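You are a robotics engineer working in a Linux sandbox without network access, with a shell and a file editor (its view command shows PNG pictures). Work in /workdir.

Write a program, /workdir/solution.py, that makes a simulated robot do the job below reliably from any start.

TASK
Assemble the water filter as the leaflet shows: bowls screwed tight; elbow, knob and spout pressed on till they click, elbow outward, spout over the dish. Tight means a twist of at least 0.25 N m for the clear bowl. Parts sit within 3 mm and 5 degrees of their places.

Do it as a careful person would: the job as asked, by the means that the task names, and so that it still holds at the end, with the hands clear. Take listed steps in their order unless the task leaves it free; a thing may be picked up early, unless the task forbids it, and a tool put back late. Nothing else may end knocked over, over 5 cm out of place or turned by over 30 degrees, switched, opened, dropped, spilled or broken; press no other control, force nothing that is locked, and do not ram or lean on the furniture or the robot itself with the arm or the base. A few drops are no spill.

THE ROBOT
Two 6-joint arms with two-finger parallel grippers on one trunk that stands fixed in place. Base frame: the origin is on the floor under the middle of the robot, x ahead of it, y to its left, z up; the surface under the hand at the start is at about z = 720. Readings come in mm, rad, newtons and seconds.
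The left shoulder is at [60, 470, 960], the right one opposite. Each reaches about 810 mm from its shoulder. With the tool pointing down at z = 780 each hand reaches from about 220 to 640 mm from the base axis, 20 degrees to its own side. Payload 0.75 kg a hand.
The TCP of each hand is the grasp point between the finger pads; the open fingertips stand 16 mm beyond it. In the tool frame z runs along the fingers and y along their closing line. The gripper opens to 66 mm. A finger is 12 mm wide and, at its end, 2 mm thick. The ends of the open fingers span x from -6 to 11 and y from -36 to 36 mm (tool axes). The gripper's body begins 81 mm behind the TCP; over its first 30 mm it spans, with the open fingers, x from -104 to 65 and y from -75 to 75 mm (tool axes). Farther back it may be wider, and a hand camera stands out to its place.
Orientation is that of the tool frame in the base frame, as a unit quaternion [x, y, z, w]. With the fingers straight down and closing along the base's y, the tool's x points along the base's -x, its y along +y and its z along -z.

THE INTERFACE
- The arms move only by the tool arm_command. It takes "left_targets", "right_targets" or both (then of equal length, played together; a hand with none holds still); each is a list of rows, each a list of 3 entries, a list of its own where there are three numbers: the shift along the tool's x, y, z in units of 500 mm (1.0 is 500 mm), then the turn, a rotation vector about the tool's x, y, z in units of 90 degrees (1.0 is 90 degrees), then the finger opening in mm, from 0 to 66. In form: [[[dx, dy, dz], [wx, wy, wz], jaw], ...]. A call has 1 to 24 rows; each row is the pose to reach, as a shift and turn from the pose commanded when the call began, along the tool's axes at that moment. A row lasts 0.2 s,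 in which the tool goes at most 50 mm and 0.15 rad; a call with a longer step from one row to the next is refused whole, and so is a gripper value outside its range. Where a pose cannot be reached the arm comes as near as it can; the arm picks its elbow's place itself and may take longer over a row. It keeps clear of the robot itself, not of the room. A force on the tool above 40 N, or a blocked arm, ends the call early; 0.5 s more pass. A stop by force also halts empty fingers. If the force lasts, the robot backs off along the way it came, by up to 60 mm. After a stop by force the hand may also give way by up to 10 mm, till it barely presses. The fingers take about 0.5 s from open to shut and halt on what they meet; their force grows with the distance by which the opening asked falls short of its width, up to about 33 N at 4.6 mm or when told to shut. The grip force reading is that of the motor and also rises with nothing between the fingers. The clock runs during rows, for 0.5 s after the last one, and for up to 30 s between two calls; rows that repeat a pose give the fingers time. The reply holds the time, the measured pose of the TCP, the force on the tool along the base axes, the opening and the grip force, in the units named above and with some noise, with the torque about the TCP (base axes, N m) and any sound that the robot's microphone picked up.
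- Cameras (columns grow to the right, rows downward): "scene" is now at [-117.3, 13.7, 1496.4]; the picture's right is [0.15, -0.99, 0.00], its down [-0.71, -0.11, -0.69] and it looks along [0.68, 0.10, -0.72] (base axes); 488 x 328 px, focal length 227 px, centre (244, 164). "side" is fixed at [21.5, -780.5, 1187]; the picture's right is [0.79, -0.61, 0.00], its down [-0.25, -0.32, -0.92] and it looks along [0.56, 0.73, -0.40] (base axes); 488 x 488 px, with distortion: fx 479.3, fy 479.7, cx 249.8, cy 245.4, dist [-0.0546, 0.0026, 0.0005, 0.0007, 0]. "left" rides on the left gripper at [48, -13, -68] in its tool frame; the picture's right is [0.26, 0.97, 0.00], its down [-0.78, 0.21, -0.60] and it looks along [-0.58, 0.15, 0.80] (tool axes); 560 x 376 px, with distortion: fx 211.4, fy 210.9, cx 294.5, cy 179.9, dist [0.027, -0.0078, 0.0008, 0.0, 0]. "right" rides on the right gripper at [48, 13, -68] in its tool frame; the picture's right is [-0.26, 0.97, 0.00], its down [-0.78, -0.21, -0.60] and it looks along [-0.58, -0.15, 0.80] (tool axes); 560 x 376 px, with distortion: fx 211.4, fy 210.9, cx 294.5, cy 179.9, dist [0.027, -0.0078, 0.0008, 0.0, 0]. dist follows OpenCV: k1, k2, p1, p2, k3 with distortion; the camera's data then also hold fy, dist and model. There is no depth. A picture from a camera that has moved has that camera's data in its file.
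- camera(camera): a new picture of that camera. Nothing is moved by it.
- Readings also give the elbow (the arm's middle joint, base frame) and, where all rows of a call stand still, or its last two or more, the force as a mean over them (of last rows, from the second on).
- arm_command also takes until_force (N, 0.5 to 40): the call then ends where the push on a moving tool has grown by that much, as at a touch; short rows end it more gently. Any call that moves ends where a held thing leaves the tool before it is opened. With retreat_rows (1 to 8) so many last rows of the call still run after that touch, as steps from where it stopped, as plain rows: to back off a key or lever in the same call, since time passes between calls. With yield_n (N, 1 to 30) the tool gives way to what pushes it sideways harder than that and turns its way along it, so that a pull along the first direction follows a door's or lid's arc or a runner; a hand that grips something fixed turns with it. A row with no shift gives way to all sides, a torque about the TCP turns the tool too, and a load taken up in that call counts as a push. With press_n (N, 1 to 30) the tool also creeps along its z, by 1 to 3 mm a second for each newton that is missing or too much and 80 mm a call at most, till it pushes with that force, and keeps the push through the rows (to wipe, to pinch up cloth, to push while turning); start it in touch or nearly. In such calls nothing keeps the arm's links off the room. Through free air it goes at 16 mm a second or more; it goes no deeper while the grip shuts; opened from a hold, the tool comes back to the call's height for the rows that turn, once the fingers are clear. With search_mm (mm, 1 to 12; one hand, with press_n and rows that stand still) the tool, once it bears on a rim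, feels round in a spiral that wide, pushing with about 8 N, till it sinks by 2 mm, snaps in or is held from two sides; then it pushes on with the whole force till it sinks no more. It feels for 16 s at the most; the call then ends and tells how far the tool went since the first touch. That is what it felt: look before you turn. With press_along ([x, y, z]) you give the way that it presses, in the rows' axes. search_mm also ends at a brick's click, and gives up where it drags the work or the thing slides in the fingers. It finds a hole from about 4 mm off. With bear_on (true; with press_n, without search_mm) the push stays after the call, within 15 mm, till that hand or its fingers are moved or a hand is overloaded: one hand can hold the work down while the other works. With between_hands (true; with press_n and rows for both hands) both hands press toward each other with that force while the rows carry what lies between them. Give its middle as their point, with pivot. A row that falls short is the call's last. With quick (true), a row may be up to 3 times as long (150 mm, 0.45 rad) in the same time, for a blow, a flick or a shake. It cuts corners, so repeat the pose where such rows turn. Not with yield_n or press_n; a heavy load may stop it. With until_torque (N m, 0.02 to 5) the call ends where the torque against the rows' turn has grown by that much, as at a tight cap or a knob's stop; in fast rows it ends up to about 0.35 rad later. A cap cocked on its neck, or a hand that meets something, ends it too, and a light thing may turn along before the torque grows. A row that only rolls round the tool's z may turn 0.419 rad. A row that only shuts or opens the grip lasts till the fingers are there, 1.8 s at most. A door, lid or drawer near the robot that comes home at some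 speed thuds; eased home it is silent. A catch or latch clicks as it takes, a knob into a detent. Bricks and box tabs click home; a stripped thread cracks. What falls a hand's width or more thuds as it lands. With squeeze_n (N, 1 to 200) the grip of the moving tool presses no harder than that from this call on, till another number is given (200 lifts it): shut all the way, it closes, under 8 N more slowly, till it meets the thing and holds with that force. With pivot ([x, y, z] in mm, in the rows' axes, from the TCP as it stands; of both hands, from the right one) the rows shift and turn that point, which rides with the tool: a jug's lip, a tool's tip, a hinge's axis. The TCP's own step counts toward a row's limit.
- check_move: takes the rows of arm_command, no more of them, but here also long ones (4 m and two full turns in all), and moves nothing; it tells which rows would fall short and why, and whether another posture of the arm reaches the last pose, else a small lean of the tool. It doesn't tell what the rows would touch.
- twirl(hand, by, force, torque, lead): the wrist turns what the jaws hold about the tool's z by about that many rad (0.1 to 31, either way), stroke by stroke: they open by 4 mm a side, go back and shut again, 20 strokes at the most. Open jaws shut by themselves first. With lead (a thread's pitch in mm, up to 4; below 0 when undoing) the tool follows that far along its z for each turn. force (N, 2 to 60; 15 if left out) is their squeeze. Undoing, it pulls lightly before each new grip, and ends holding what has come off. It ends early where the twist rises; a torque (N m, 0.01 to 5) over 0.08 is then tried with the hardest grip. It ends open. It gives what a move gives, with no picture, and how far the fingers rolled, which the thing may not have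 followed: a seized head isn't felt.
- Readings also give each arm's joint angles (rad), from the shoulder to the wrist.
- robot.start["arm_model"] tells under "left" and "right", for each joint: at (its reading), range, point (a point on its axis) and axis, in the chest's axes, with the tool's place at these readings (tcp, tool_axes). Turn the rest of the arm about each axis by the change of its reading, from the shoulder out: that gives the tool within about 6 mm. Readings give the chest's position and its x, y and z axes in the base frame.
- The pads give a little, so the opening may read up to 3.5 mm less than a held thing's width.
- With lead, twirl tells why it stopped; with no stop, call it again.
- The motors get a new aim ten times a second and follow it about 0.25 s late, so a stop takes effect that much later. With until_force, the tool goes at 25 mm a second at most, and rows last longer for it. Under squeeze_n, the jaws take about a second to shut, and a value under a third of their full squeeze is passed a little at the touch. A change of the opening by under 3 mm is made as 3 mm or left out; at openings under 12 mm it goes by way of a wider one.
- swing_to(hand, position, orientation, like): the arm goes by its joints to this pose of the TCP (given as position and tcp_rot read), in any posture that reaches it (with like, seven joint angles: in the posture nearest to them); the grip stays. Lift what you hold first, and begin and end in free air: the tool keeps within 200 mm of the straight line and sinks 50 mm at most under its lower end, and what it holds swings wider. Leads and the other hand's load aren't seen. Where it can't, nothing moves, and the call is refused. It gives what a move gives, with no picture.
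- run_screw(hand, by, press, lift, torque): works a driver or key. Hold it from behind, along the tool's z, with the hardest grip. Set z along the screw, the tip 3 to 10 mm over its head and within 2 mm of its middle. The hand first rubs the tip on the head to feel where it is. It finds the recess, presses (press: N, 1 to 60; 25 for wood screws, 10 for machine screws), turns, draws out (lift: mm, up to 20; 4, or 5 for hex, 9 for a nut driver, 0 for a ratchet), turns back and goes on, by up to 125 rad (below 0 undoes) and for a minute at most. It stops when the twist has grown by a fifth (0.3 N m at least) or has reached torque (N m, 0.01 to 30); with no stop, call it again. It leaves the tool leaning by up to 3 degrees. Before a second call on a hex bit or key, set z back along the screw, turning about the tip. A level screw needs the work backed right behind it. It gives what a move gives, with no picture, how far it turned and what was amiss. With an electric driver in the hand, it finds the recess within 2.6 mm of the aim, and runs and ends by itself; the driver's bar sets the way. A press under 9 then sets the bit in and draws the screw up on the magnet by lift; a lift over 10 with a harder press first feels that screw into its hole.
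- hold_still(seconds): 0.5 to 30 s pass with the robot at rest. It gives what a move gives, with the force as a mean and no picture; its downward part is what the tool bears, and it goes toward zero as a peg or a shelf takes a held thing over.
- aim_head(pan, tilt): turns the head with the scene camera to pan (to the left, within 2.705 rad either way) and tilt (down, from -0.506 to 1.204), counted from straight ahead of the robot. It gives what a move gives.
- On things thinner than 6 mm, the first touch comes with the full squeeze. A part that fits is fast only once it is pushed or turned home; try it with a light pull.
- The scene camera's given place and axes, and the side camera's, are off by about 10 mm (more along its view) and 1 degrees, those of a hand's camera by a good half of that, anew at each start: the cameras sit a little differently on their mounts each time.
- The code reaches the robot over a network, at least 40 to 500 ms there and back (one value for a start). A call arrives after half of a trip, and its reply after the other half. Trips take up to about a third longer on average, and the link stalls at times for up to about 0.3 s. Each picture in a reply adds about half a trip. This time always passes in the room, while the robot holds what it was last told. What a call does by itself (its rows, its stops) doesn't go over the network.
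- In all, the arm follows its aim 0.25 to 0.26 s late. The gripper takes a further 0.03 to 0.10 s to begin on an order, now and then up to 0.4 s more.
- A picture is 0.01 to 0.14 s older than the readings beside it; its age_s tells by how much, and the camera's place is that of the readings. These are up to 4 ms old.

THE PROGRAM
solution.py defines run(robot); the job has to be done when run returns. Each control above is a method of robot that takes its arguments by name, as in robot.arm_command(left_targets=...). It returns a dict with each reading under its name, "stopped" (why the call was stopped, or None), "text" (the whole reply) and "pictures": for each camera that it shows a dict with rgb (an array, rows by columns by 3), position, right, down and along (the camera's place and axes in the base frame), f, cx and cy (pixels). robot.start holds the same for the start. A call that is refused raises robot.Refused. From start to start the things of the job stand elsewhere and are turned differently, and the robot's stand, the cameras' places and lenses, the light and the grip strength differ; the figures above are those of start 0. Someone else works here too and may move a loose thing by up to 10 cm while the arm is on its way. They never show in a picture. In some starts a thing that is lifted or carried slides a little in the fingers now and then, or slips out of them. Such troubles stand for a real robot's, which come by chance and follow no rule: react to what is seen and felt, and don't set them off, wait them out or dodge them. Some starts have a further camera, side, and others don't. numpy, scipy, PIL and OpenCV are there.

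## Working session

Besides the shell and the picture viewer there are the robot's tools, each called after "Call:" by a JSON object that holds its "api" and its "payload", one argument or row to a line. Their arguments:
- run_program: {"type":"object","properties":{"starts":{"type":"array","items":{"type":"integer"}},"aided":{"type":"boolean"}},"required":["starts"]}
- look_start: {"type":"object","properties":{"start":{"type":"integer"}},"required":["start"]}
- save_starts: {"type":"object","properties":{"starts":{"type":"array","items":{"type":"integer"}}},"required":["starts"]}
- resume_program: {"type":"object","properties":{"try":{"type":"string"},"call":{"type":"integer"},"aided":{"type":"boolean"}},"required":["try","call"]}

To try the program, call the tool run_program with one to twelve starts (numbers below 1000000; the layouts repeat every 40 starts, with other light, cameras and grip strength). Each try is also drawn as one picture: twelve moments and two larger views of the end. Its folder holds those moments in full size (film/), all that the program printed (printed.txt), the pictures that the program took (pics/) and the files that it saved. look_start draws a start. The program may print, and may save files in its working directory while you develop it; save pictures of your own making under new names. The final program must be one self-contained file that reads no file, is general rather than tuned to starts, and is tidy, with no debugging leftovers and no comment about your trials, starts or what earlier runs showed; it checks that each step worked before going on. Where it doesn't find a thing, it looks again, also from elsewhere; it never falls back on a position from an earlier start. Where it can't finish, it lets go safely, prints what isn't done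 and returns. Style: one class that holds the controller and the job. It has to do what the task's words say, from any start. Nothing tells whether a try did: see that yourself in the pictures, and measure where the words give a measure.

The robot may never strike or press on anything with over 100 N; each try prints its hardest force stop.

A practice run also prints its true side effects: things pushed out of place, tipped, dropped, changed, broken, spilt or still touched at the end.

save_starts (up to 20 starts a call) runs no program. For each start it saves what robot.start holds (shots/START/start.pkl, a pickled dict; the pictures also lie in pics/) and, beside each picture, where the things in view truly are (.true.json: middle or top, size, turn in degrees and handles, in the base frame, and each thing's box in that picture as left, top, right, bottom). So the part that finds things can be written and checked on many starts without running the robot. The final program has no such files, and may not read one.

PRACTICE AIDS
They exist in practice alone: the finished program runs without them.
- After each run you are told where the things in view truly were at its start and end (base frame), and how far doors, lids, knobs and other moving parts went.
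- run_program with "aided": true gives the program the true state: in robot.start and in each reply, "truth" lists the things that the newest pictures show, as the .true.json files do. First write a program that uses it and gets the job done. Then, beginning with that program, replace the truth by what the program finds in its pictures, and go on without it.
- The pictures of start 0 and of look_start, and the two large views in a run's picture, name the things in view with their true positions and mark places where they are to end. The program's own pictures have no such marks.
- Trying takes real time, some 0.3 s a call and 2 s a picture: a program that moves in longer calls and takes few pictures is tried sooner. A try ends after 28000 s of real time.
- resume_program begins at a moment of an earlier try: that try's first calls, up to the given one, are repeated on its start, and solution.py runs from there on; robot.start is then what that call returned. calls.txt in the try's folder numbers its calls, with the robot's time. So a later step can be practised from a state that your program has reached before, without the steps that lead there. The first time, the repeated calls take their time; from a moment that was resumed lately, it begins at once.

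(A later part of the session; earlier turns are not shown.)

```bash
cd /workdir && cat dev/src/c_models.py dev/src/d_robot.py
```

```text
# ---------------------------------------------------------------- the things

NECKS = (133.7, 46.5, -40.7)
DECK, NECK_TOP, TRAY, PEG_TOP = 27.5, 42.7, 9.7, 41.4
INLET, TAP, OUTLET, SEAT = (0.2, 198.8), (-27.9, -113.9), (24.25, -114), (0, -185)
CANDLES, PRESS_FITS = ('sediment', 'carbon', 'ceramic'), ('elbow', 'knob', 'spout')
STEPS = [(name, shift([0, y, height])) for names, height in ((3 * ['ring'], DECK), (CANDLES, DECK), (3 * ['bowl'], DECK + 4))
         for name, y in zip(names, NECKS)]
STEPS += [('elbow', shift([*INLET, DECK]) @ spin(2, np.pi / 2)), ('knob', shift([*TAP, DECK])), ('dish', shift([*SEAT, TRAY])),
          ('grid', shift([*SEAT, TRAY + 19])), ('spout', shift([*OUTLET, DECK]) @ spin(2, np.arctan2(*np.subtract(SEAT, OUTLET)[::-1])))]
PITCH, TIGHT = 3.0, 0.42  # The bowls' thread, and the twist to be read at the wrist, its friction included.
HOOK = np.radians(12)  # How far a ring is tilted to hook it over its neck.
UPRIGHT = np.eye(4)
AROUND = np.radians(np.arange(0, 360, 15))
STAND_OFF, LIFT = 55.0, 40.0
REGRASP = 2.5  # The cost of setting a thing down on its way.
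PAD, TIP = np.array([2.5, 0, 9]), np.array([2.7, 0, 16])
LOOKOUTS = ((400, 120, 965, -0.5, 0), (490, 130, 1020, -0.4, 0.2), (540, 310, 1020, 0, 0.25), (550, 470, 965, -0.1, 0.1),
            (420, 500, 965, -0.1, 0), (400, 330, 965, 0.1, 0), (230, 170, 965, -0.4, 0), (250, 330, 965, -0.1, -0.1), (250, 470, 965, 0.1, 0))


def bulk(rounds=(), boxes=()):
    """The room that a thing takes: cylinders (foot, axis, length, radius, bore) and boxes (corners)."""
    rounds = [(np.array(foot, float), unit(axis), *sizes) for foot, axis, *sizes in rounds]
    balls, turn = [], np.linspace(0, 2 * np.pi, 10, endpoint=False)
    for foot, axis, length, radius, _ in rounds:
        if length > 2 * radius or radius < 6:
            heights = np.linspace(min(radius, length / 2), max(length - radius, length / 2), int(length / max(radius, 8)) + 1)
            balls += [np.r_[foot + height * axis, radius] for height in heights]
        if radius >= 6:
            rim = carry(frame(foot, axis, axis[[1, 2, 0]]), radius * np.c_[np.cos(turn), np.sin(turn), 0 * turn])
            balls += list(np.c_[np.r_[rim, rim + length * axis], np.zeros(20)])
    balls += [np.r_[corner, 0] for low, high in boxes for corner in zip(*mesh(*zip(low, high)))]
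    return NS(rounds=rounds, boxes=np.reshape(boxes, (-1, 2, 3)), balls=np.array(balls))


def distance(room, points):
    """How far points, given in a thing's frame, are outside of it."""
    beyond = []
    for foot, axis, length, radius, bore in room.rounds:
        height = (points - foot) @ axis
        out = norm(points - foot - height[..., None] * axis)
        beyond.append(np.stack([np.maximum(out - radius, bore - out) if bore else out - radius, np.maximum(-height, height - length)], -1))
    beyond += [np.maximum(low - points, points - high) for low, high in room.boxes]
    return np.min([norm(np.maximum(b, 0)) + np.minimum(b.max(-1), 0) for b in beyond], 0)


def hand_balls(side, width):
    """Balls that cover the hand at this opening, as x, y, z and radius in the tool's frame."""
    balls = [(x, y * (width / 2 + out), 16 - depth, 0.03 * depth)
             for depth in (0, 6, 13, 22, 33, 46, 62) for y in (1, -1) for x in (8 + 0.25 * depth, -3 - 0.36 * depth)
             for out in (0.1 * depth, 2.3 + min(0.435 * depth, 25))]
    balls += [(20, y * (width / 2 + out), -52, 10) for y in (1, -1) for out in (13, 19)]
    balls += [(x, y, -84, 23) for x in (-14, 8) for y in (-58, -29, 0, 29, 58)]
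    balls += [(44, -10 * side, -75, 25), (-96, 0, -111, 28), (-58, 0, -116, 26), (0, 0, -125, 34), (0, 0, -165, 34), (0, 0, -205, 42)]
    return np.array(balls)


def opening_for(width):
    return min(width + 11.5, 66.0)


def grips(point, width, tilts, headings=(0,), pad=8.0, penalty=0.0):
    """Ways to hold a thing, with a point of it between the pads, pad mm beyond the TCP."""
    heading, tilt = np.radians(mesh(headings, tilts))
    return [(T, width, penalty) for T in pointing(np.array(point, float), heading, tilt) @ shift([-2.5, 0, -pad])]


def circle(radius, height, count=8):
    turn = np.linspace(0, 2 * np.pi, count, endpoint=False)
    return np.c_[radius * np.cos(turn), radius * np.sin(turn), np.full(count, height)]


def block(xs, ys, zs):
    return np.c_[tuple(mesh(xs, ys, zs))]


def kind(form, room, probes, holds, rests, rise, mouth, symmetric=True, drop=0.0, clarity=0.4):
    """A kind of part. Its origin is where it meets its seat, and z points up from there.

    At the height rise it is clear of the seat, at mouth it begins to enter, and at drop it is let go.
    clarity is the share of its edges that has to show where it is said to be.
    """
    poses, widths, penalties = map(np.array, zip(*holds))
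    return NS(form=form, room=room, probes=probes, holds=poses, widths=widths, penalties=penalties, rests=rests, rise=rise,
              mouth=mouth, symmetric=symmetric, drop=drop, clarity=clarity, middle=room.balls[:, :3].mean(0))


def lying(height, droop=0.0, roll=0.0):
    return shift(height * Z) @ spin(1, np.radians(90 + droop)) @ spin(2, np.radians(roll))


def ring_kind():
    form = shape(tubes=[(circle(27, 2, 48)[np.arange(-1, 48)], 2.0, 'red')])
    probes = ('red', 2, circle(27, 2, 24)), ('red', -1, circle(18, 2)), ('red', -1, circle(36, 2))
    holds = grips((0, 27, 2), 4, range(-60, 61, 10), (0, 180), pad=12)
    rests = [UPRIGHT, shift(12 * Z), shift(DECK * Z), shift((DECK + 12) * Z) @ spin(1, 0.4)]
    return kind(form, bulk([((0, 0, 0), Z, 4, 29, 25)]), probes, holds, rests, 31, 15, drop=19, clarity=0.55)


def candle_kind(colour):
    form = shape([((0, 0, 0), Z, 4.5, 20.4, 0, 0.7, 'grey', 'f'), ((0, 0, 4.5), Z, 85.5, 19.8, 0, 0, colour, 's'),
                  ((0, 0, 90), Z, 4.5, 20.4, 6.4, 0.7, 'grey grey black', 'tTf')])
    holds = grips((0, 0, 78), 40, range(-90, 91, 10)) + grips((0, 0, 58), 40, range(-90, 91, 15), penalty=0.3)
    probes = ((colour, 0.7, np.r_[circle(12, 12, 4), circle(12, 36, 4), circle(12, 60, 4)]), ('grey', 0.4, circle(14, 93, 6)),
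              ('table', 0.2, circle(32, 0)), (colour, -0.4, circle(34, 12)), ('grey', -0.3, circle(32, 93, 6)))
    return kind(form, bulk([((0, 0, 0), Z, 95, 20.5, 0)]), probes, holds, [UPRIGHT, lying(20.5)], 38, 22)


def bowl_kind():
    form = shape([((0, 0, 0), Z, 16, 29, 24.6, 0.7, 'blue', 'sftFT'), ((0, 0, 16), Z, 83, 26, 25.99, 5, 'glass', 'st')])
    holds = grips((0, 0, 80), 52, range(-100, 101, 10)) + grips((0, 0, 55), 52, range(-105, 106, 15), penalty=0.3)
    holds += grips((0, 0, 32), 52, range(45, 136, 15), pad=10, penalty=1) + grips((0, 0, 8), 58, range(60, 136, 15), penalty=1)
    holds += grips((0, 0, 82), 52, range(-100, 101, 20), pad=12, penalty=1.5)
    probes = (('blue', 1, circle(27, 8, 12)), ('glass', 0.4, np.r_[circle(14, 54, 4), circle(14, 84, 4)]),
              ('blue', -0.5, np.r_[circle(40, 8), circle(14, 54, 4)]))
    room = bulk([((0, 0, 0), Z, 16, 29, 0), ((0, 0, 16), Z, 83, 26, 0)])
    return kind(form, room, probes, holds, [UPRIGHT, lying(29.5, 2)], 104, 11, drop=8, clarity=0.27)


def elbow_kind():
    form = shape([((0, 0, 0), Z, 31, 9.6, 5, 0.7, 'blue', 'sf'), ((0, 0, 24), Z, 10, 9.6, 0, 3, 'blue', 't'),
                  ((0, 0, 24.8), X, 21.2, 6.1, 0, 0, 'blue', 's'), ((21.2, 0, 24.8), X, 5.1, 7.3, 0, 0.7, 'blue', 'sft')], step=1.5)
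    holds = grips((0, 0, 23), 19, range(-70, 71, 10), (0, 180))
    for pad in (11, 13):
        holds += grips((8.3, 0, 24.8), 36, range(-120, 121, 15), (83, 90, 97, -83, -90, -97), pad, pad / 3 - 2.5)
        for turn in np.radians((85, 95, -85, -95)):
            end_to_end = grips((0, 0, 0), 34, range(-45, 46, 15), (0, 180), pad, pad / 3 - 2)
            holds += [(shift(17 * Z) @ spin(0, turn) @ T, *rest) for T, *rest in end_to_end]
    probes = (('blue', 0.6, block((-5, 5), 0, (4, 16, 29))), ('blue', 0.4, block((15, 22), 0, 25)),
              ('blue', -0.9, np.r_[block((-19, 22), 0, 4), block((-19, 36), 0, 25), block((0, 20), 0, 43), [(0, 0, -10)]]))
    return kind(form, bulk([((0, 0, 0), Z, 34, 9.6, 0), ((0, 0, 24.8), X, 26.3, 7.3, 0)]), probes, holds,
                [UPRIGHT, lying(9.6, 2, 85), lying(9.6, 2, -85)], 28, 14, symmetric=False)


def knob_kind():
    form = shape([((0, 0, 0), Z, 21, 14, 0, 1.5, 'green', 'sft')], step=2)
    probes = ('green', 1, circle(8, 18)), ('green', -0.7, circle(24, 18))
    return kind(form, bulk([((0, 0, 0), Z, 21, 14, 0)]), probes, grips((0, 0, 13), 28, range(-70, 71, 10)), [UPRIGHT], 28, 14)


def dish_kind():
    form = shape([((0, 0, 0), Z, 23.6, 28, 24.3, 0.7, 'slate slate black', 'sftT')])
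    probes = ('slate', 1, np.r_[circle(22, 24, 12), circle(22, 6), circle(8, 6, 4)]), ('slate', -0.8, circle(37, 24, 12))
    return kind(form, bulk([((0, 0, 0), Z, 24, 28, 0)]), probes, grips((0, 0, 16), 56, range(-60, 61, 10), pad=10), [UPRIGHT], 22, 6)


def grid_kind():
    form = shape([((0, 0, 5), Z, 9, 28, 0, 0.3, 'table chrome', 't')])
    probes = ('grey', 1, np.r_[circle(23, 13, 12), circle(10, 13, 6)]), ('grey', -0.8, circle(35, 13, 12))
    return kind(form, bulk([((0, 0, 0), Z, 14, 28, 0)]), probes, grips((0, 0, 10), 56, range(-60, 61, 10), pad=12), [UPRIGHT], 22, 5)


def spout_kind():
    x, z = np.array([(0, 30), (0, 130), (9, 143.5), (20, 151), (55, 152), (71, 145.5), (75, 132), (75.5, 112)]).T
    tube = np.c_[x, 0 * x, z]
    form = shape([((0, 0, 0), Z, 31, 9.8, 0, 0.7, 'chrome', 'sft')], tubes=[(tube, 4.1, 'chrome')])
    room = bulk([((0, 0, 0), Z, 31, 10.5, 0)] + [(a, b - a, norm(b - a), 4.5, 0) for a, b in zip(tube, tube[1:])])
    tilts = [sign * tilt for sign in (1, -1) for tilt in (35, 50, 65, 80, 95, 115)]
    holds = [hold for height, width, pad, penalty in ((50, 9, 11.5, 0), (80, 9, 11.5, 0), (80, 9, 13, 1), (112, 9, 12.5, 1), (14, 20, 10.5, 0.5))
             for hold in grips((0, 0, height), width, tilts, range(0, 360, 30), pad, penalty)]
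    core = np.r_[block(0, 0, (8, 22, 45, 60, 75, 90, 105, 120)), tube[2:], [(37, 0, 152)]]
    beside = np.r_[block((-12, 12), 0, (45, 75, 105)), block(37, 0, (140, 164)), block((63, 88), 0, 120)]
    probes = ('chrome', 1, core), ('chrome', -0.8, beside)
    rests = [lying(height, droop, roll) for height, droop in ((11, 2.5), (11, -2), (17, 5), (10.5, -9)) for roll in (90, -90)]
    return kind(form, room, probes, holds, rests, 28, 14, symmetric=False, clarity=0.3)


def base_kind():
    necks = [((0, y, DECK), Z, NECK_TOP - DECK, 24.5, 21.05) for y in NECKS]
    spigots = [((0, y, DECK), Z, 22.1, 5.9, 0) for y in NECKS]
    pegs = [((*place, DECK), Z, PEG_TOP - DECK, radius, 0) for place, radius in ((INLET, 4.8), (TAP, 3.9), (OUTLET, 6.4))]
    seat = ((*SEAT, TRAY), Z, 6.3, 32, 28.8)
    body, tray = ((-49.9, -141.5, 0), (49.9, 223.5, DECK)), ((-37.8, -223.5, 0), (37.8, -138.5, TRAY))
    form = shape([(*r, 0, 'white white shade', 'T') for r in necks + [seat]] + [(*r, 0, 'shade white', 't') for r in spigots]
                 + [(*r, 0.7, colour, 'st') for r, colour in zip(pegs, ('blue', 'brass', 'shade'))],
                 [(*body, 4.75, 'white'), (*tray, 1, 'white')])
    return NS(form=form, room=bulk(necks + spigots + pegs + [seat], [body, tray]), middle=np.zeros(3))


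def fixture(form, room, probes, rest=UPRIGHT):
    return NS(form=form, room=room, probes=probes, rests=[rest], symmetric=False, middle=room.balls[:, :3].mean(0))


def rack_kind():
    plate = (-30.5, -124, 0), (30.5, 124, 4)
    probes = (('wood', 0.7, block((-24, 24), np.linspace(-117, 117, 9), 4)), ('wood', 0.7, block((-24, 0, 24), (-117, 117), 4)),
              ('wood', -0.8, np.r_[block((-39, 39), (-100, 0, 100), 4), block((-15, 15), (-133, 133), 4)]))
    return fixture(shape(boxes=[(*plate, 0.5, 'wood')]), bulk(boxes=[plate] + [((x - 4, -120, 0), (x + 4, 120, 12)) for x in (-13.5, 13.5)]), probes)


def stand_kind():
    plate, post = ((-29, -90, 0), (29, 90, 7)), ((-14, -78, 0), Z, 114)
    probes = (('wood', 0.6, block((-22, 22), np.linspace(-82, 82, 6), 4)), ('wood', 0.4, block(-14, -78, (36, 60, 84, 102))),
              ('wood', -0.8, np.r_[block((-38, 38), (-60, 0, 60), 4), block((-15, 15), (-99, 99), 4)]))
    room = bulk([(*post, 10, 0), ((8, -5, 0), Z, 21, 6.5, 0), ((8, 54, 0), Z, 21, 4.5, 0)], [plate])
    return fixture(shape([(*post, 9, 0, 1, 'wood', 'st')], [(*plate, 0.5, 'wood')]), room, probes)


def leaflet_kind():
    lines = [(-205 * Y, 205 * Y, -Z, 80, 'grey')] + [(210 * out + 5 * Z, 210 * out + 120 * Z, out, 30, 'grey') for out in (Y, -Y)]
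    probes = (('grey', 1, block(0, np.linspace(-200, 200, 11), (13, 40, 101))), ('table', 0.5, block(-9, np.linspace(-200, 200, 11), -4)),
              ('table', 0.5, block(0, (-221, 221), (13, 40))))
    return fixture(shape(lines=lines), bulk(boxes=[((-4, -214, 0), (100, 214, 301))]), probes, spin(1, np.radians(27)))


KINDS = dict(leaflet=leaflet_kind(), stand=stand_kind(), rack=rack_kind(),
             ring=ring_kind(), sediment=candle_kind('grey'), carbon=candle_kind('black'), ceramic=candle_kind('orange'),
             bowl=bowl_kind(), elbow=elbow_kind(), knob=knob_kind(), dish=dish_kind(), grid=grid_kind(), spout=spout_kind())
BASE = base_kind()
BASE.probes = (('white', 1.0, block((-36, 36), np.linspace(-130, 210, 12), DECK)), ('white', 0.2, block((-20, 20), (-170, -205), TRAY)),
               ('table', 0.4, block((-90, 68), np.linspace(-130, 210, 8), DECK)), ('table', 0.3, block((-30, 0, 30), (-250, 244), DECK)))
ON_STAND = shift([8, -5, 7]) @ spin(2, np.arctan2(-73, -22))
UNSEEN = bulk(boxes=[((-500, -900, 0), (500, 900, 170)), ((150, -300, 0), (500, 300, 275))])
BODY = bulk(boxes=[((-400, -700, 750), (158, 700, 835))])
# The robot keeps these balls round its hand off its body.
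BODY_GUARD = np.array([(x, side * y, z, radius) for side in (1, -1)
                       for x, y, z, radius in ((0, 25, -9, 53), (-48, 36, -40, 41), (-2, 29, -87, 76), (-107, 31, -101, 35))])


class Trouble(Exception):
    """A step did not work out."""


class OutOfReach(Trouble):
    """The arm came only as near as it could."""


class FilterAssembly:
    """The controller of the two arms and the job that they do."""

    def __init__(self, robot):
        self.robot, self.reply = robot, robot.start
        self.arms = [self.new_arm(name, side) for name, side in SIDES.items()]
        self.tables, self.sightings, self.base, self.things, self.unseen = {}, [], None, [], []
        self.table = self.last_arm = None
        self.random = np.random.default_rng(0)

    def new_arm(self, name, side):
        arm = NS(name=name, side=side, root=np.array([60, 470 * side, 960.0]), errors=np.zeros(15), jaw=66.0, load=None,
                 home=np.array([0.15 * side, -0.25, 1.95, 0, 1.35, 0]), aim=None, adrift=True, trend=np.zeros(6),
                 lag=LAG.copy(), lag_info=np.tile(np.diag([1, 10, 4, 100.0]), (6, 1, 1)))
        arm.mount = arm.given_mount = inv(self.read_pose(arm)) @ camera_pose(self.reply['pictures'][name])
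        return arm
< truncated lines 247-257 >
... read more finely than they are."""
        return joints_for(arm.root, self.read_pose(arm))

    def tool(self, arm, q=None, errors=None):
        """Where the tool truly is at these joint readings, or now."""
        q, errors = self.joints(arm) if q is None else q, arm.errors if errors is None else errors
        return links(arm.root + errors[:3], q + errors[3:9])[-1] @ twist(errors[9:])

    def solve(self, arm, T):
        """The joint readings that truly give the tool poses T."""
        return joints_for(arm.root + arm.errors[:3], T @ inv(twist(arm.errors[9:]))) - arm.errors[3:9]

    # ------------------------------------------------------------ moving

    def swing(self, arm, q):
        """Goes to q through free air and thereby learns the commanded pose anew."""
        arm.aim = q + dot(arm.lag, lag_terms(q, 0))
        T = links(arm.root, arm.aim)[-1]
        self.reply = self.robot.swing_to(hand=arm.name, position=T[:3, 3].tolist(),
                                         orientation=Rotation.from_matrix(T[:3, :3]).as_quat().tolist())
        arm.adrift = False

    def bearing(self, arm):
        """Where each joint stands in its band of friction, from -1 to 1."""
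        if arm.adrift:
            return arm.trend
        q = self.joints(arm)
        middle, top = (dot(arm.lag, lag_terms(q, trend)) for trend in (0, 1))
        return np.clip((arm.aim - q - middle) / np.maximum(top - middle, 1e-3), -1, 1)

    def send(self, arm, aims, may_stop=False, **options):
        """Commands these joint angles, one row each. Tells why the arm stopped, if it was meant to feel its way."""
        self.last_arm = arm
        T = links(arm.root, np.r_[[arm.aim], aims])[-1]
        steps = untwist(inv(T[:-1]) @ T[1:])
        parts = np.maximum(norm(steps[:, :3]) / 48, norm(steps[:, 3:]) / 0.14).astype(int) + 1
        aims = np.concatenate([np.linspace(a, b, n + 1)[1:] for a, b, n in zip([arm.aim, *aims], aims, parts)])
        for first in range(0, len(aims), 24):
            batch = aims[first:first + 24]
            steps = untwist(inv(links(arm.root, arm.aim)[-1]) @ links(arm.root, batch)[-1])
            rows = [[(step[:3] / 500).tolist(), (step[3:] / (np.pi / 2)).tolist(), float(arm.jaw)] for step in steps]
            self.reply = self.robot.arm_command(**{arm.name + '_targets': rows}, **options)
            arm.aim = batch[-1]
            if 'out of reach' in self.reply['text']:
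                self.swing(arm, self.joints(arm))
                raise OutOfReach('the arm cannot go there')
            if self.reply['stopped']:
                arm.aim, arm.adrift = self.joints(arm), True
                if 'left the tool' in self.reply['stopped'] or not (may_stop or options):
                    raise Trouble(self.reply['stopped'])
                return self.reply['stopped']
        return None

    def follow(self, arm, path, pace=40.0, afresh=False, **options):
        """Follows a fine path of joint readings, easing in and out and making up for sag and friction.

        Afresh, the aims come from the model of the lag alone; else they go on from the last aim.
        """
        path = np.r_[[self.joints(arm)], path]
        T = links(arm.root, path)[-1]
        steps = untwist(inv(T[:-1]) @ T[1:])
        effort = np.max([norm(steps[:, :3]) / pace, norm(steps[:, 3:]) / 0.11, np.abs(np.diff(path, axis=0)).max(1) / 0.13], 0)
        effort = np.r_[0, np.cumsum(effort + 1e-9)]
        count = int(effort[-1] + 3) if effort[-1] > 0.5 else 1
        speed = np.minimum(3, np.minimum(np.arange(count + 1), count + 1 - np.arange(count + 1)))
        rows = np.stack([np.interp(np.cumsum(speed) / speed.sum() * effort[-1], effort, q) for q in path.T], 1)
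        trends = [self.bearing(arm)]
        for step in np.diff(rows, axis=0):
            trends.append(np.clip(trends[-1] + step / 0.002, -1, 1))
        terms, arm.trend = lag_terms(rows, np.array(trends)), trends[-1]
        aims = rows + dot(arm.lag, terms)
        fade = np.minimum(np.arange(count)[:, None] / 3, 1) if afresh else 0
        stopped = self.send(arm, aims[1:] + (arm.aim - aims[0]) * (1 - fade), **options)
        if afresh and count > 4 and not (stopped or arm.adrift):
            arm.lag_info += terms[-1][:, :, None] * terms[-1][:, None]
            gain = np.linalg.solve(arm.lag_info, terms[-1][..., None])[..., 0]
            arm.lag += gain * np.clip(rows[-1] - self.joints(arm), -0.01, 0.01)[:, None]
        return stopped

    def glide(self, arm, goal, pace=15.0, **options):
        """Moves the tool straight to a pose."""
        return self.follow(arm, self.line(arm, self.tool(arm), goal), pace, **options)

    def settle(self, arm, goal, point, axis, across=0.6):
        """Brings a point that rides with the tool to its place at the goal, most exactly across the axis.

        The big joints stick and slip, above all when they turn back, so small errors are left to the wrist.
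        """
        weights = np.r_[np.diag([3.0, 3, 0.7]) @ frame(np.zeros(3), axis, axis[[1, 2, 0]] + 0.1)[:3, :3].T @ np.eye(3, 6),
                        50 * np.eye(3, 6, 3)]

        def error(q):
            T = self.tool(arm, q)
            return np.concatenate([carry(goal, point) - carry(T, point), untwist(goal @ inv(T))[..., 3:]], -1)

        for attempt in range(6):
            q = self.joints(arm)
            miss, wanted = error(q), self.solve(arm, goal) - q
            free = np.abs(wanted) > np.where(wanted * self.bearing(arm) > 0, [4, 3, 6, 0, 0, 0], [8, 6, 12, 0, 0, 0]) * 1e-3
            if norm(cross(miss[:3], axis)) < across * (1 + attempt / 5) and not free[:3].any():
                break
            J = weights @ (miss - error(q + 1e-4 * np.eye(6))).T * 1e4 * free
            self.follow(arm, [q + 0.85 * np.linalg.solve(J.T @ J + 400 * np.eye(6), J.T @ weights @ miss)])
        miss = error(self.joints(arm))
        self.note('settled', attempt, miss * [1, 1, 1, 57, 57, 57])
        return miss

    def arrive(self, arm, goal, point, way, across=0.6):
        """Comes to a pose along a way, stopping short at first so that no joint has to turn back."""
        self.glide(arm, shift(-3.5 * way) @ goal, 8)
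        return self.settle(arm, goal, point, way, across)

    def relax(self, arm):
        """Aims at where the arm is, so that it stops pushing."""
        q = self.joints(arm)
        self.send(arm, np.tile(q + dot(arm.lag, lag_terms(q, 0)), (2, 1)))

    def press(self, arm, force, rows, aside=np.zeros(3), **options):
        """Pushes straight down with this force, moving aside meanwhile."""
        aims = joints_for(arm.root, shift(np.linspace(0 * aside, aside, rows)) @ links(arm.root, arm.aim)[-1])
        self.send(arm, aims, press_n=force, press_along=(-self.tool(arm)[2, :3]).tolist(), **options)
        arm.adrift = True

    def push_till_click(self, arm, point):
        """Pushes straight down at a point of the tool, ever harder. Tells whether something clicked.

        Each joint's aim leads by what that joint gives, so that no sideways force builds up.
        """
        start, lead = arm.aim, -GIVE * leverage(self.joints(arm), point)
        for force in (10, 18, 24, 29, 33, 35):
            more = np.clip(force - self.reading(arm, 'wrist_force')[2], 2, 10)
            stopped = self.send(arm, arm.aim + np.minimum(np.arange(1, 6) / 3, 1)[:, None] * more * lead, may_stop=True)
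            clicked = any(sound in self.reply['text'] for sound in ('snap', 'click'))
            self.note('push', force, self.reading(arm, 'wrist_force'), self.tool(arm)[:3, 3], clicked, stopped)
            if clicked or stopped:
                break
        if not stopped:
            self.send(arm, np.linspace(arm.aim, start, 4)[1:])
        return clicked

    def twist_felt(self, arm):
        """The torque against a clockwise roll of the hand."""
        return -self.reading(arm, 'moment') @ self.read_pose(arm)[:3, 2]

    def line(self, arm, start, goal):
        """The joint readings along a straight way of the tool."""
        step = untwist(inv(start) @ goal)
        count = int(max(norm(step[:3]) / 6, norm(step[3:]) / 0.04)) + 1
        return self.solve(arm, start @ twist(np.linspace(0, 1, count + 1)[1:, None] * step))

    def set_jaw(self, arm, opening, rows=1, **options):
        arm.jaw = opening
        self.send(arm, np.tile(arm.aim, (rows, 1)), **options)

    # ------------------------------------------------------------ looking

    def look(self, camera):
        """A new view from a hand or, with None, from the head."""
        name = camera.name if camera else 'scene'
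        picture = self.robot.camera(camera=name)['pictures'][name]
        if name not in self.tables:
            self.tables[name] = table_colour(picture['rgb'])
        view = make_view(picture, self.tables[name])
        if camera:
            view.arm, view.width = camera, self.reading(camera, 'width')
            view.q = joints_for(camera.root, view.pose @ inv(camera.given_mount))
            view.tool = self.tool(camera, view.q)
            view.pose = view.tool @ camera.mount
            mask_fingers(view, camera.mount, view.width)
        return view

    def calibrate_mount(self, arm):
        """Finds the camera's true place on the hand from the outlines of the fingers."""
        views = []
        for opening in (20, 42, 66):
            self.set_jaw(arm, opening, 3)
            views.append(self.look(arm))
            views[-1].free[:], views[-1].pose = 1, np.eye(4)
        forms, known, results = [finger_shape(view.width) for view in views], belief((5, 5, 10), 0.7), []
        for depth in (0, -14, 14):
            error = np.r_[0, 0, depth, 0, 0, 0.0]
            for reach in (45, 40, 30, 20, 14, 10, 6, 4, 3, 2):
                T, info, pull, hits = inv(arm.mount @ twist(error)), known, -known @ error, []
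                for view, form in zip(views, forms):
                    edges = find_edges(view, form, T, reach)
                    miss, J = misses(view, edges, T)
                    slope = J[:, :3] @ T[:3, :3].T
                    J = -np.c_[slope, cross(carry(T, edges.points), slope)]
                    weighted = J.T * edges.weight / ((1 + (2 * miss / reach) ** 2) * (0.7 + 0.15 * reach)) ** 2
                    info, pull = info + weighted @ J, pull + weighted @ miss
                    hits += list((edges.weight > 0) & (np.abs(miss) < 1))
                error += np.linalg.solve(info, pull)
            results.append((np.mean(hits), error))
        share, error = max(results, key=lambda result: result[0])
        self.note('mount', arm.name, share, error * [1, 1, 1, 100, 100, 100])
        if share > 0.6:
            arm.mount = arm.mount @ twist(error)
        return share > 0.6

    def sight_base(self, view, result):
        """Adds a sighting of the base and refits the errors of both arms and the base's place to all."""
        spread = 3 * np.linalg.inv(result.info + belief(50, 10)) + np.linalg.inv(belief(0.5, 0.12))
        self.sightings.append((view.arm.side, view.q, inv(view.arm.mount @ inv(view.pose) @ result.pose),
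                               np.linalg.cholesky(np.linalg.inv(spread)).T))
        sides, q, seen, weights = map(np.array, zip(*self.sightings))

        def residuals(x):
            base, out = shift([x[0], x[1], TABLE]) @ spin(2, x[2]), np.zeros((len(q), 6))
            for arm, errors in zip(self.arms, x[3:].reshape(2, -1)):
                own = sides == arm.side
                if own.any():
                    out[own] = untwist(seen[own] @ inv(self.tool(arm, q[own], errors)) @ base)
            return dot(weights, out[:, None])

        x = np.r_[self.base[:2, 3], untwist(self.base)[5], self.arms[0].errors, self.arms[1].errors]
        known = np.diag(np.r_[0, 0, 0, ERROR_SPREAD ** -2, ERROR_SPREAD ** -2])
        for scale in (100, 5, 3):
            miss = residuals(x)
            J = np.stack([1e4 * (residuals(x + 1e-4 * e) - miss).ravel() for e in np.eye(len(x))], 1)
            weighted = J.T * np.repeat(1 / (1 + dot(miss, miss) / scale ** 2), 6)
            x = x - np.linalg.solve(weighted @ J + known, weighted @ miss.ravel() + known @ x)
        self.base = shift([x[0], x[1], TABLE]) @ spin(2, x[2])
        self.arms[0].errors, self.arms[1].errors = x[3:].reshape(2, -1)
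        view.pose = self.tool(view.arm, view.q) @ view.arm.mount
        return norm(residuals(x))

    def spot_base(self, views):
        """Roughly where the base is."""
        for _, pose in best_of(match(chart(views), BASE, UPRIGHT, np.radians(np.arange(-30, 31, 3)), 1), 1):
            return pose
        raise Trouble('the base is nowhere to be seen')

    def calibrate_arm(self, arm):
        """Looks at the base from many postures, to learn how the arm's readings err."""
        targets = carry(self.base, block(0, np.arange(-90, 91, 10) + 40 * arm.side, DECK))
        good, tour = 0, self.viewpoints(arm, targets, 14)[::-1]
        while tour and good < 10:
            self.travel(arm, tour.pop(int(np.argmin(norm(tour - self.joints(arm)))) if good else -1))
            view = self.look(arm)
            if good < 3:
                starts = [self.base @ shift([x, y, 0]) for x, y in zip(*mesh((0, -30, 30) if not good else 0, (0, -24, 24, -48, 48)))]
                result = max((fit([view], BASE.form, T, belief(15, 4), (24, 16, 10, 6, 4)) for T in starts), key=lambda r: r.count)
                result = fit([view], BASE.form, result.pose, belief(50, 10), (4, 3, 2))
            else:
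                result = fit([view], BASE.form, self.base, belief(15, 4), (14, 8, 5, 3, 2))
            self.note('view', arm.name, result.share, result.count, untwist(inv(self.base) @ result.pose) * [1, 1, 1, 57, 57, 57])
            if result.share > 0.65 and result.count > 120:
                misfit = self.sight_base(view, result)
                good += 1
        if good < 5:
            raise Trouble(f'the {arm.name} camera does not make out the base')
        self.note('errors', arm.name, arm.errors * np.repeat([1, 57, 57, 1, 57], 3), misfit, self.base[:3, 3])

    def overview(self, arm):
        """Views of this arm's half of the table from high above."""
        views, arm.jaw = [], 66.0
        for x, y, z, heading, tilt in LOOKOUTS:
            self.travel(arm, self.solve(arm, pointing([x, y * arm.side, z], heading * arm.side, tilt)))
            views.append(self.look(arm))
        return views

    def calibrate(self):
        for arm in self.arms:
            self.swing(arm, arm.home)
        self.base = self.spot_base([self.look(None)])
        self.unseen = [(UNSEEN, self.base)]
        views = []
        for arm in self.arms:
            self.calibrate_mount(arm)
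            self.calibrate_arm(arm)
            views += self.overview(arm)
        for view in views:
            view.pose = self.tool(view.arm, view.q) @ view.arm.mount
        return views

    def note(self, *words, **extra):
        pass
```

```bash
cd /workdir && sed -n 20,45p dev/src/d_robot.py; cat dev/src/e_find.py dev/src/f_plan.py
```

```text
    def new_arm(self, name, side):
        arm = NS(name=name, side=side, root=np.array([60, 470 * side, 960.0]), errors=np.zeros(15), jaw=66.0, load=None,
                 home=np.array([0.15 * side, -0.25, 1.95, 0, 1.35, 0]), aim=None, adrift=True, trend=np.zeros(6),
                 lag=LAG.copy(), lag_info=np.tile(np.diag([1, 10, 4, 100.0]), (6, 1, 1)))
        arm.mount = arm.given_mount = inv(self.read_pose(arm)) @ camera_pose(self.reply['pictures'][name])
        return arm

    # ------------------------------------------------------------ where the arms are

    def reading(self, arm, name):
        return np.array(self.reply[f'{arm.name}_{name}'], float)

    def read_pose(self, arm):
        return twist(np.r_[self.reading(arm, 'position'), Rotation.from_quat(self.reading(arm, 'tcp_rot')).as_rotvec()])

    def joints(self, arm):
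        """The joint readings, from the tool's pose, which is read more finely than they are."""
        return joints_for(arm.root, self.read_pose(arm))

    def tool(self, arm, q=None, errors=None):
        """Where the tool truly is at these joint readings, or now."""
        q, errors = self.joints(arm) if q is None else q, arm.errors if errors is None else errors
        return links(arm.root + errors[:3], q + errors[3:9])[-1] @ twist(errors[9:])

    def solve(self, arm, T):

    # ------------------------------------------------------------ finding things

    def named(self, name):
        return [thing for thing in self.things if thing.name == name]

    @staticmethod
    def nearest_views(views, room, pose, count=4):
        """The views that show most of a thing, from closest by."""
        points = carry(pose, room.balls[:, :3])
        worth = [visibility(view, points) ** 2 / norm(view.pose[:3, 3] - points.mean(0)) for view in views]
        return [views[i] for i in np.argsort(worth)[::-1][:count] if worth[i] > 0] or views[:1]

    def may_rest(self, thing, pose, slack):
        """Whether this place is not taken by anything else."""
        kind = thing.kind
        for other in self.things:
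            if other is not thing and other.pose is not None:
                apart = 100 if {thing.name, other.name} == {'rack', 'stand'} else 25 * (other.name == thing.name)
                if norm(carry(other.pose, other.kind.middle) - carry(pose, kind.middle)) < apart:
                    return False
        cores = [foot + axis * length / 2 for foot, axis, length, _, bore in kind.room.rounds if not bore]
        points = carry(pose, np.vstack([kind.room.balls[:, :3], kind.probes[0][2]] + cores))
        points[:, 2] = np.maximum(points[:, 2], TABLE)
        return self.gaps(points, 0, self.obstacles([thing])).min() > -slack

    def candidates(self, thing, views, table, count):
        """Fits of a thing at its likeliest places, the best first."""
        kind, found, results = thing.kind, [], []
        for rest in kind.rests:
            step = 360 if kind.symmetric and rest[2, 2] > 0.99 else 4 if np.ptp(kind.room.balls[:, :3]) > 130 else 15
            spots = match(table, kind, rest, np.radians(np.arange(0, 360, step)), 4 + count, self.table)
            found += best_of([(score, pose) for score, pose in best_of(spots, 32) if self.may_rest(thing, pose, 10)], 2 + 4 * count)
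        found = best_of(found, 6 + 6 * count)
        if thing.name == 'spout':
            found += [(0.6, stand.pose @ ON_STAND) for stand in self.named('stand') if stand.pose is not None]
        for score, pose in found:
            near = self.nearest_views(views, kind.room, pose)
            result = self.refit(near, thing, pose, reaches=(7, 5, 3, 2))
            result = self.refit(near, thing, result.pose, reaches=(4, 3, 2))
            result.probed = score
            result.worth = result.count / (result.count / max(result.share, 0.01) + 15) + 0.5 * score
            results.append(result)
        return sorted(results, key=lambda result: -result.worth)

    def locate(self, things, views, table):
        """Seeks these things on a chart of the views. Those not found are left without a pose."""
        for thing in things:
            thing.pose = None
        for name in KINDS:
            wanted = [thing for thing in things if thing.name == name]
            for result in self.candidates(wanted[0], views, table, len(wanted)) if wanted else ():
                if wanted and result.share > 0.42 and result.worth > 0.68 and self.may_rest(wanted[0], result.pose, 5):
                    self.note('found', name, result.worth, result.probed, result.share, untwist(result.pose))
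                    wanted.pop(0).pose = result.pose

    def viewpoints(self, arm, targets, count, away=(170, 260)):
        """Free and widely differing postures from which the hand's camera sees these targets."""
        targets = targets[self.random.integers(len(targets), size=900)]
        heading, tilt, roll, away = self.random.uniform((-1.0, -0.1, -1.2, away[0]), (1.0, 0.7, 1.2, away[1]), (900, 4)).T
        heading += np.arctan2(*(targets - arm.root).T[1::-1])
        q = self.solve(arm, pointing(targets, heading, tilt, roll) @ shift(away[:, None] * -Z))
        q = q[((q > LOW + 0.1) & (q < HIGH - 0.1)).all(1) & (np.abs(q[:, 5]) < 1.9) & (self.body_gap(arm, q) > 20)]
        q = q[(self.clearance(arm, q, self.swept_balls(arm), self.obstacles() + self.unseen) > 20) & (self.tool(arm, q)[:, 2, 3] > TABLE + 140)]
        tour = [q[np.argmin(norm(q - np.median(q, 0)))]] if len(q) else []
        while 0 < len(tour) < count:
            tour.append(q[np.argmax(norm((q[:, None] - tour) * [3, 2, 2, 1, 1.5, 0.7]).min(1))])
        return tour

    def views_of(self, place, count, scatter=0.0, away=(170, 260)):
        """Views of a place by the hand on its side."""
        arm = min(self.arms, key=lambda arm: norm(arm.root - place))
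        arm.jaw, views = 66.0, []
        for q in self.viewpoints(arm, place + circle(scatter, 0), count, away):
            self.travel(arm, q)
            views.append(self.look(arm))
        return views

    def survey(self, things, views=None):
        """Seeks these things on the whole table."""
        for _ in range(3):
            views = views or [view for arm in self.arms for view in self.overview(arm)]
            table = chart(views)
            self.table = table_top(table) if self.table is None else self.table
            self.locate(things, views, table)
            things, views = [thing for thing in things if thing.pose is None], None
            if not things:
                return
        raise Trouble(f'the {things[0].name} is nowhere to be seen')

    def seek(self, thing):
        """Finds a thing again that is no longer where it was, close by or else anywhere."""
        if thing.pose is not None:
            place = np.r_[carry(thing.pose, thing.kind.middle)[:2], TABLE + 20]
            views = self.views_of(place, 4, 50, (200, 280))
            self.locate([thing], views, chart(views, place[:2] - 240, place[:2] + 240))
        if thing.pose is None:
            self.survey([thing])

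    # ------------------------------------------------------------ planning

    def obstacles(self, without=()):
        """The room and pose of all that stands about."""
        things = [(thing.kind.room, thing.pose) for thing in self.things
                  if thing.pose is not None and not any(thing is other for other in without)]
        return [(BASE.room, self.base), (BODY, np.eye(4))] + things

    @staticmethod
    def gaps(points, radii, obstacles):
        """The gap between each ball and the nearest obstacle, up to 30 mm."""
        gap = np.minimum(points[..., 2] - TABLE - radii, 30)
        radii, (x, y, z) = np.broadcast_to(radii, gap.shape), np.moveaxis(points, -1, 0).copy()
        reach = radii + 30
        for room, pose in obstacles:
            corners, pad = carry(pose, room.balls[:, :3]), room.balls[:, 3].max() + 2
            low, high = corners.min(0) - pad, corners.max(0) + pad
            near = (z - reach < high[2]) & (y + reach > low[1]) & (y - reach < high[1]) & (x + reach > low[0]) & (x - reach < high[0])
            if near.any():
                gap[near] = np.minimum(gap[near], distance(room, carry(inv(pose), points[near])) - radii[near])
        return gap

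    def clearance(self, arm, q, balls, obstacles):
        """The least gap around the forearm and the balls that ride with the tool, for each posture."""
        frames = links(arm.root + arm.errors[:3], q + arm.errors[3:9])
        points = np.concatenate([carry(frames[-1], balls[:, :3]), carry(frames[2], np.outer((-50, -110, -170), Z))], -2)
        return self.gaps(points, np.r_[balls[:, 3], 40, 40, 40], obstacles).min(-1)

    def swept_balls(self, arm):
        balls = hand_balls(arm.side, min(arm.jaw, 66) if arm.load is None else arm.load.width)
        if arm.load is None:
            return balls
        load = arm.load.thing.kind.room.balls
        return np.r_[balls, np.c_[carry(arm.load.pose, load[:, :3]), load[:, 3]]]

    @staticmethod
    def body_gap(arm, q):
        """How much nearer to its body the robot would let the hand come, roughly."""
        x, _, z = np.moveaxis(carry(links(arm.root, q)[-1], BODY_GUARD[:, :3]), -1, 0)
        return (np.hypot(np.maximum(x - 152, 0), np.maximum(np.abs(z - 800) - 12, 0)) - BODY_GUARD[:, 3]).min(-1)

    def strain(self, arm, q):
        """A cost that grows as a posture nears the arm's limits or the robot's body."""
        room, gap = np.minimum(q - LOW, HIGH - q), self.body_gap(arm, q)
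        cost = 2 * (np.maximum(1 - room / [0.3, 0.2, 0.45, 0.4, 0.35, 0.8], 0) ** 2).sum(-1) + 0.03 * (q[..., 3] ** 2 + q[..., 5] ** 2)
        cost += 10 * np.maximum(0.75 - q[..., 2], 0) + 0.3 * np.maximum(15 - gap, 0)
        return np.where((room.min(-1) > 0) & (gap > -14), cost, np.inf)

    def route(self, arm, goal):
        """A fine path in joint space that keeps clear of everything, through random waypoints if need be.

        Away from its ends it stays above the loose parts, since any of them may have been moved.
        """
        ends, balls = np.array([self.joints(arm), goal]), self.swept_balls(arm)
        obstacles, lever = self.obstacles([arm.load.thing] if arm.load else []) + self.unseen, [600, 600, 500, 200, 280, 110]

        def room(q):
            height = (carry(self.tool(arm, q), balls[:, :3])[..., 2] - balls[:, 3]).min(-1) - TABLE
            return np.c_[self.clearance(arm, q, balls, obstacles), self.body_gap(arm, q), height]

        spread = self.random.uniform([-0.2, -0.6, -0.35, -0.2, -0.35, -0.2], [0.2, 0, 0.35, 0.2, 0.35, 0.2], (80, 6))
        share = np.clip(self.random.uniform(-0.7, 1.7, (80, 1)), 0, 1)
        nodes = ends[0] + share * (ends[1] - ends[0]) + spread * self.random.uniform(0.2, 1, (80, 1))
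        rises = np.arange(1, 7)[:, None, None]
        raised = [ends + rises * [0, -0.08, 0, 0, 0.04, 0], self.solve(arm, shift(rises * 30 * Z) @ self.tool(arm, ends))]
        nodes = np.clip(np.r_[np.reshape(raised, (-1, 6)), nodes], LOW, HIGH)
        nodes, at_ends = np.r_[ends, [arm.home], nodes[(room(nodes) > [20, 20, 115]).all(1)]], room(ends) - [1, 1, 8]
        for widening in np.array([(0.1, 0.1, 0.45), (0.05, 0.05, 0.2), (0.02, 0.02, 0.05)]):
            lengths, checked = norm((nodes[:, None] - nodes) * lever) + 60, set()

            def is_free(leg, path):
                away = norm((path[:, None] - ends) * lever)[..., None]
                if leg in checked or (room(path) >= np.minimum((at_ends + away * widening).min(1), [18, 18, 110])).all():
                    checked.add(leg)
                    return True
                lengths[leg] = lengths[leg[::-1]] = 0
                return False

            for _ in range(250):
                total, before = dijkstra(lengths, indices=1, return_predecessors=True)
                if not np.isfinite(total[0]):
                    break
                stops = [0]
                while stops[-1] != 1:
                    stops.append(before[stops[-1]])
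                legs = {leg: np.linspace(*nodes[list(leg)], int(lengths[leg] / 12)) for leg in zip(stops, stops[1:])}
                if all(map(is_free, legs, legs.values())):
                    return np.concatenate(list(legs.values()))
        raise Trouble('there is no free way for the arm')

    def travel(self, arm, goal):
        """Goes to a posture through free air, the other arm out of the way."""
        for other in self.arms:
            if other is not arm and norm(self.joints(other) - other.home) > 0.15:
                self.follow(other, self.route(other, other.home), afresh=not other.adrift)
                self.swing(other, other.home)
        self.follow(arm, self.route(arm, goal), 30 if arm.load else 42, afresh=not arm.adrift)

    def handling_costs(self, arm, thing, poses, rise, others, cant=UPRIGHT):
        """For each pose of a thing and each hold on it, a cost and the tool's pose. A round thing is held from its best side."""
        kind = thing.kind
        T = poses[:, None, None] @ spin(2, AROUND if kind.symmetric else [0.0]) @ cant @ kind.holds[:, None]
        q = self.solve(arm, np.stack([T, T @ shift(-STAND_OFF / 2 * Z), T @ shift(-STAND_OFF * Z), shift(rise * Z) @ T]))
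        cost = self.strain(arm, q).max(0) + np.where(np.abs(q - q[0]).max((0, -1)) > 1.0, np.inf, 0) + 0.6 * (1 + T[..., 2, 2])
        cost += (self.self_collisions(arm, kind) + kind.penalties / 2)[:, None]
        for width in np.unique(kind.widths):
            balls = hand_balls(arm.side, opening_for(width))
            for stage in range(4):
                live = np.argwhere(np.isfinite(cost) & (kind.widths[:, None] == width))
                for batch in (tuple(live[first:first + 2000].T) for first in range(0, len(live), 2000)):
                    gap = self.clearance(arm, q[stage][batch], balls, others)
                    cost[batch] += np.where(gap < 1.2, np.inf, (stage == 0) * 3 / np.maximum(gap, 1))
        return cost.min(2), np.take_along_axis(T, cost.argmin(2)[..., None, None, None], 2)[:, :, 0]

    @staticmethod
    def self_collisions(arm, kind):
        """Infinite for the holds in which the open hand would touch the thing itself."""
        balls = np.array([hand_balls(arm.side, opening_for(width)) for width in kind.widths])
        gaps = [distance(kind.room, carry(kind.holds @ shift(-back * Z), balls[..., :3])) - balls[..., 3] for back in (0, 15, 30)]
        return np.where(np.min(gaps, (0, 2)) < 2, np.inf, 0)

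    def stopovers(self, thing, seat, others):
        """Poses in which a thing can be set down to be taken anew, at roomy places that both hands reach well."""
        kind = thing.kind
        places = block(np.arange(200, 700, 12.0), np.arange(-500, 500, 12.0), TABLE + 3)
        room = np.min([distance(other, carry(inv(pose), places)) for other, pose in others] + [inside(self.table, places) - 12], 0)
        room[room < np.abs(kind.room.balls[:, 1]).max() + 16] = -np.inf
        away, sites = np.array([norm(places - arm.root) for arm in self.arms]), []
        near = np.abs(away.min(0) - 500) + norm(places - thing.pose[:3, 3]) / 4
        for cost in 6 * [away.max(0), near]:
            best = np.argmin(cost - 3 * np.minimum(room, 100 if cost is near else 60))
            if room[best] > 0:
                sites.append(places[best] - 3 * Z)
                room[norm(places - places[best]) < 70] = -np.inf
        poses = [np.zeros((0, 4, 4))]
        for rest in kind.rests[:2 if thing.name == 'spout' else 3]:
            upright = rest[2, 2] > 0.9
            if upright or abs(thing.pose[2, 2]) < 0.5 and (kind.symmetric or rest[2, 1] * thing.pose[2, 1] > 0):
                yaws = spin(2, [0.0] if upright and kind.symmetric else AROUND[::2])
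                poses += [shift(site) @ yaws @ shift(-carry(rest, kind.middle) * [1, 1, 0]) @ rest for site in sites[:12 if len(yaws) == 1 else 7]]
        poses = np.concatenate(poses)
        points = carry(poses, kind.room.balls[:, :3])
        free = (self.gaps(points + 20 * Z, 16, [(other, shift(20 * Z) @ pose) for other, pose in others]) > 0) & (inside(self.table, points) > 20)
        return np.r_[poses[free.all(1)], self.base @ seat @ spin(2, AROUND[2::2] if thing.name == 'spout' else AROUND[:0])]

    def plan(self, thing, seat, later=None, early=False):
        """The next move of a thing toward its seat: the arm, the hold, and where it is taken and put.

        later holds the obstacles as they will be at the thing's turn. An early move is made before they are there.
        Where there is no better way, the fingertips may graze what the thing lies on.
        """
        kind, now = thing.kind, self.obstacles([thing])
        later, balls = later or now, kind.room.balls

        def options(*task):
            return [np.stack(part) for part in zip(*(self.handling_costs(arm, thing, *task) for arm in self.arms))]

        sunk = max(TABLE - (carry(thing.pose, balls[:, :3])[:, 2] - balls[:, 3]).min(), 0)
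        for graze in (0, 2, 4):
            poses = np.array([shift((sunk + graze) * Z) @ thing.pose, shift(kind.drop * Z) @ self.base @ seat])
            take, take_at = options(poses[:1], self.lift_for(thing), now if early else later)
            take += graze
            if take.min() < 6:
                break
        for arm, tool in thing.tried:
            take[int(arm.side < 0)] += 3 * (norm(untwist(inv(tool) @ take_at[int(arm.side < 0), 0]) / [150, 150, 150, 1, 1, 1]) < 0.3)
        put, put_at = options(poses[1:], kind.rise - kind.drop, later, spin(0, HOOK * (thing.name == 'ring')))
        for arm, cost in zip(self.arms, put):
            _, y, z = carry(inv(arm.mount) @ inv(kind.holds), np.zeros(3)).T
            cost += 4 * np.clip((np.abs(y) / np.maximum(z, 1) - 0.45) / 0.3, 0, 1)
        costs = first = np.concatenate([take, put + (np.inf if early else 0)], 1)
        if (early or (take + put).min() > REGRASP + 1.5) and thing.name != 'ring':
            poses = np.r_[poses, self.stopovers(thing, seat, now + later if early else later)]
            via, via_at = options(poses[2:], LIFT, later)
            costs = np.concatenate([take + np.inf, put, via], 1)
            via, via_at = options(poses[2:], LIFT, now) if early else (via, via_at)
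            first, put_at = np.concatenate([first, via], 1), np.concatenate([put_at, via_at], 1)
        legs = np.array([(take + first).min((0, 2))] + [(costs[:, i, None] + costs).min((0, 2)) for i in range(1, len(poses))]) + REGRASP
        total, before = dijkstra(np.where(np.isfinite(legs), legs, 0).T, indices=1, return_predecessors=True)
        if not np.isfinite(total[0]):
            return NS(cost=np.inf)
        to = before[0]
        side, hold = np.unravel_index((take[:, 0] + first[:, to]).argmin(), take[:, 0].shape)
        return NS(cost=total[0] - REGRASP, thing=thing, arm=self.arms[side], width=kind.widths[hold], seat=seat, grip=inv(poses[0]) @ take_at[side, 0, hold],
                  put=put_at[side, to - 1, hold], stopover=None if to == 1 else poses[to],
                  on_base=norm(poses[to, :2, 3] - poses[1, :2, 3]) < 1, leg=legs[0, to] - REGRASP)

    def lift_for(self, thing):
        """How far a thing has to go straight up to be clear."""
        return max(thing.kind.rise, LIFT) if distance(BASE.room, (inv(self.base) @ thing.pose)[:3, 3]) < 8 else LIFT

    def best_pose(self, poses, costs, opening, thing):
        """The arm and the one of these tool poses that are best for working on a thing from above."""
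        options = []
        for arm in self.arms:
            q = self.solve(arm, shift(np.outer((0, LIFT), Z))[:, None] @ poses)
            gap = self.clearance(arm, q, hand_balls(arm.side, opening), self.obstacles([thing])).min(0)
            options += zip(costs + self.strain(arm, q).max(0) + np.where(gap < 1, np.inf, 3 / np.maximum(gap, 1)), [arm] * len(poses), poses)
        cost, arm, pose = min(options, key=lambda option: option[0])
        if not np.isfinite(cost):
            raise Trouble(f'no hand can get at the {thing.name}')
        return arm, pose

    def stroke_for(self, bowl):
        """The arm and the tool's poses, seen from the seat, for a long stroke round a bowl with the hand as upright as can be."""
        tilts, options = np.radians(np.arange(-35, 36, 7)), []
        T = spin(2, -np.radians(np.arange(0, 500, 10))) @ (pointing(80 * Z, 0, tilts) @ shift(-8 * Z))[:, None]
        for arm in self.arms:
            q = self.solve(arm, shift(np.outer((0, 35), Z))[:, None, None] @ self.base @ bowl.seat @ T)
            gap = self.clearance(arm, q, hand_balls(arm.side, 66), self.obstacles([bowl])).min(0)
            cost = self.strain(arm, q).max(0) + 4 * np.abs(tilts)[:, None] + np.where(gap < 4, np.inf, 3 / np.maximum(gap, 1))
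            for count in (14, 11, 8, 5):
                worst = np.lib.stride_tricks.sliding_window_view(cost, count, 1).max(-1) + 10 / count
                tilt, first = np.unravel_index(worst.argmin(), worst.shape)
                options.append((worst.min(), arm, T[tilt, first:first + count]))
        cost, arm, stroke = min(options, key=lambda option: option[0])
        if not np.isfinite(cost):
            raise Trouble('no hand can turn the bowl')
        self.note('stroke', arm.name, cost, len(stroke), np.degrees(angle(stroke[0, :3, 2], -Z)))
        return arm, stroke
```

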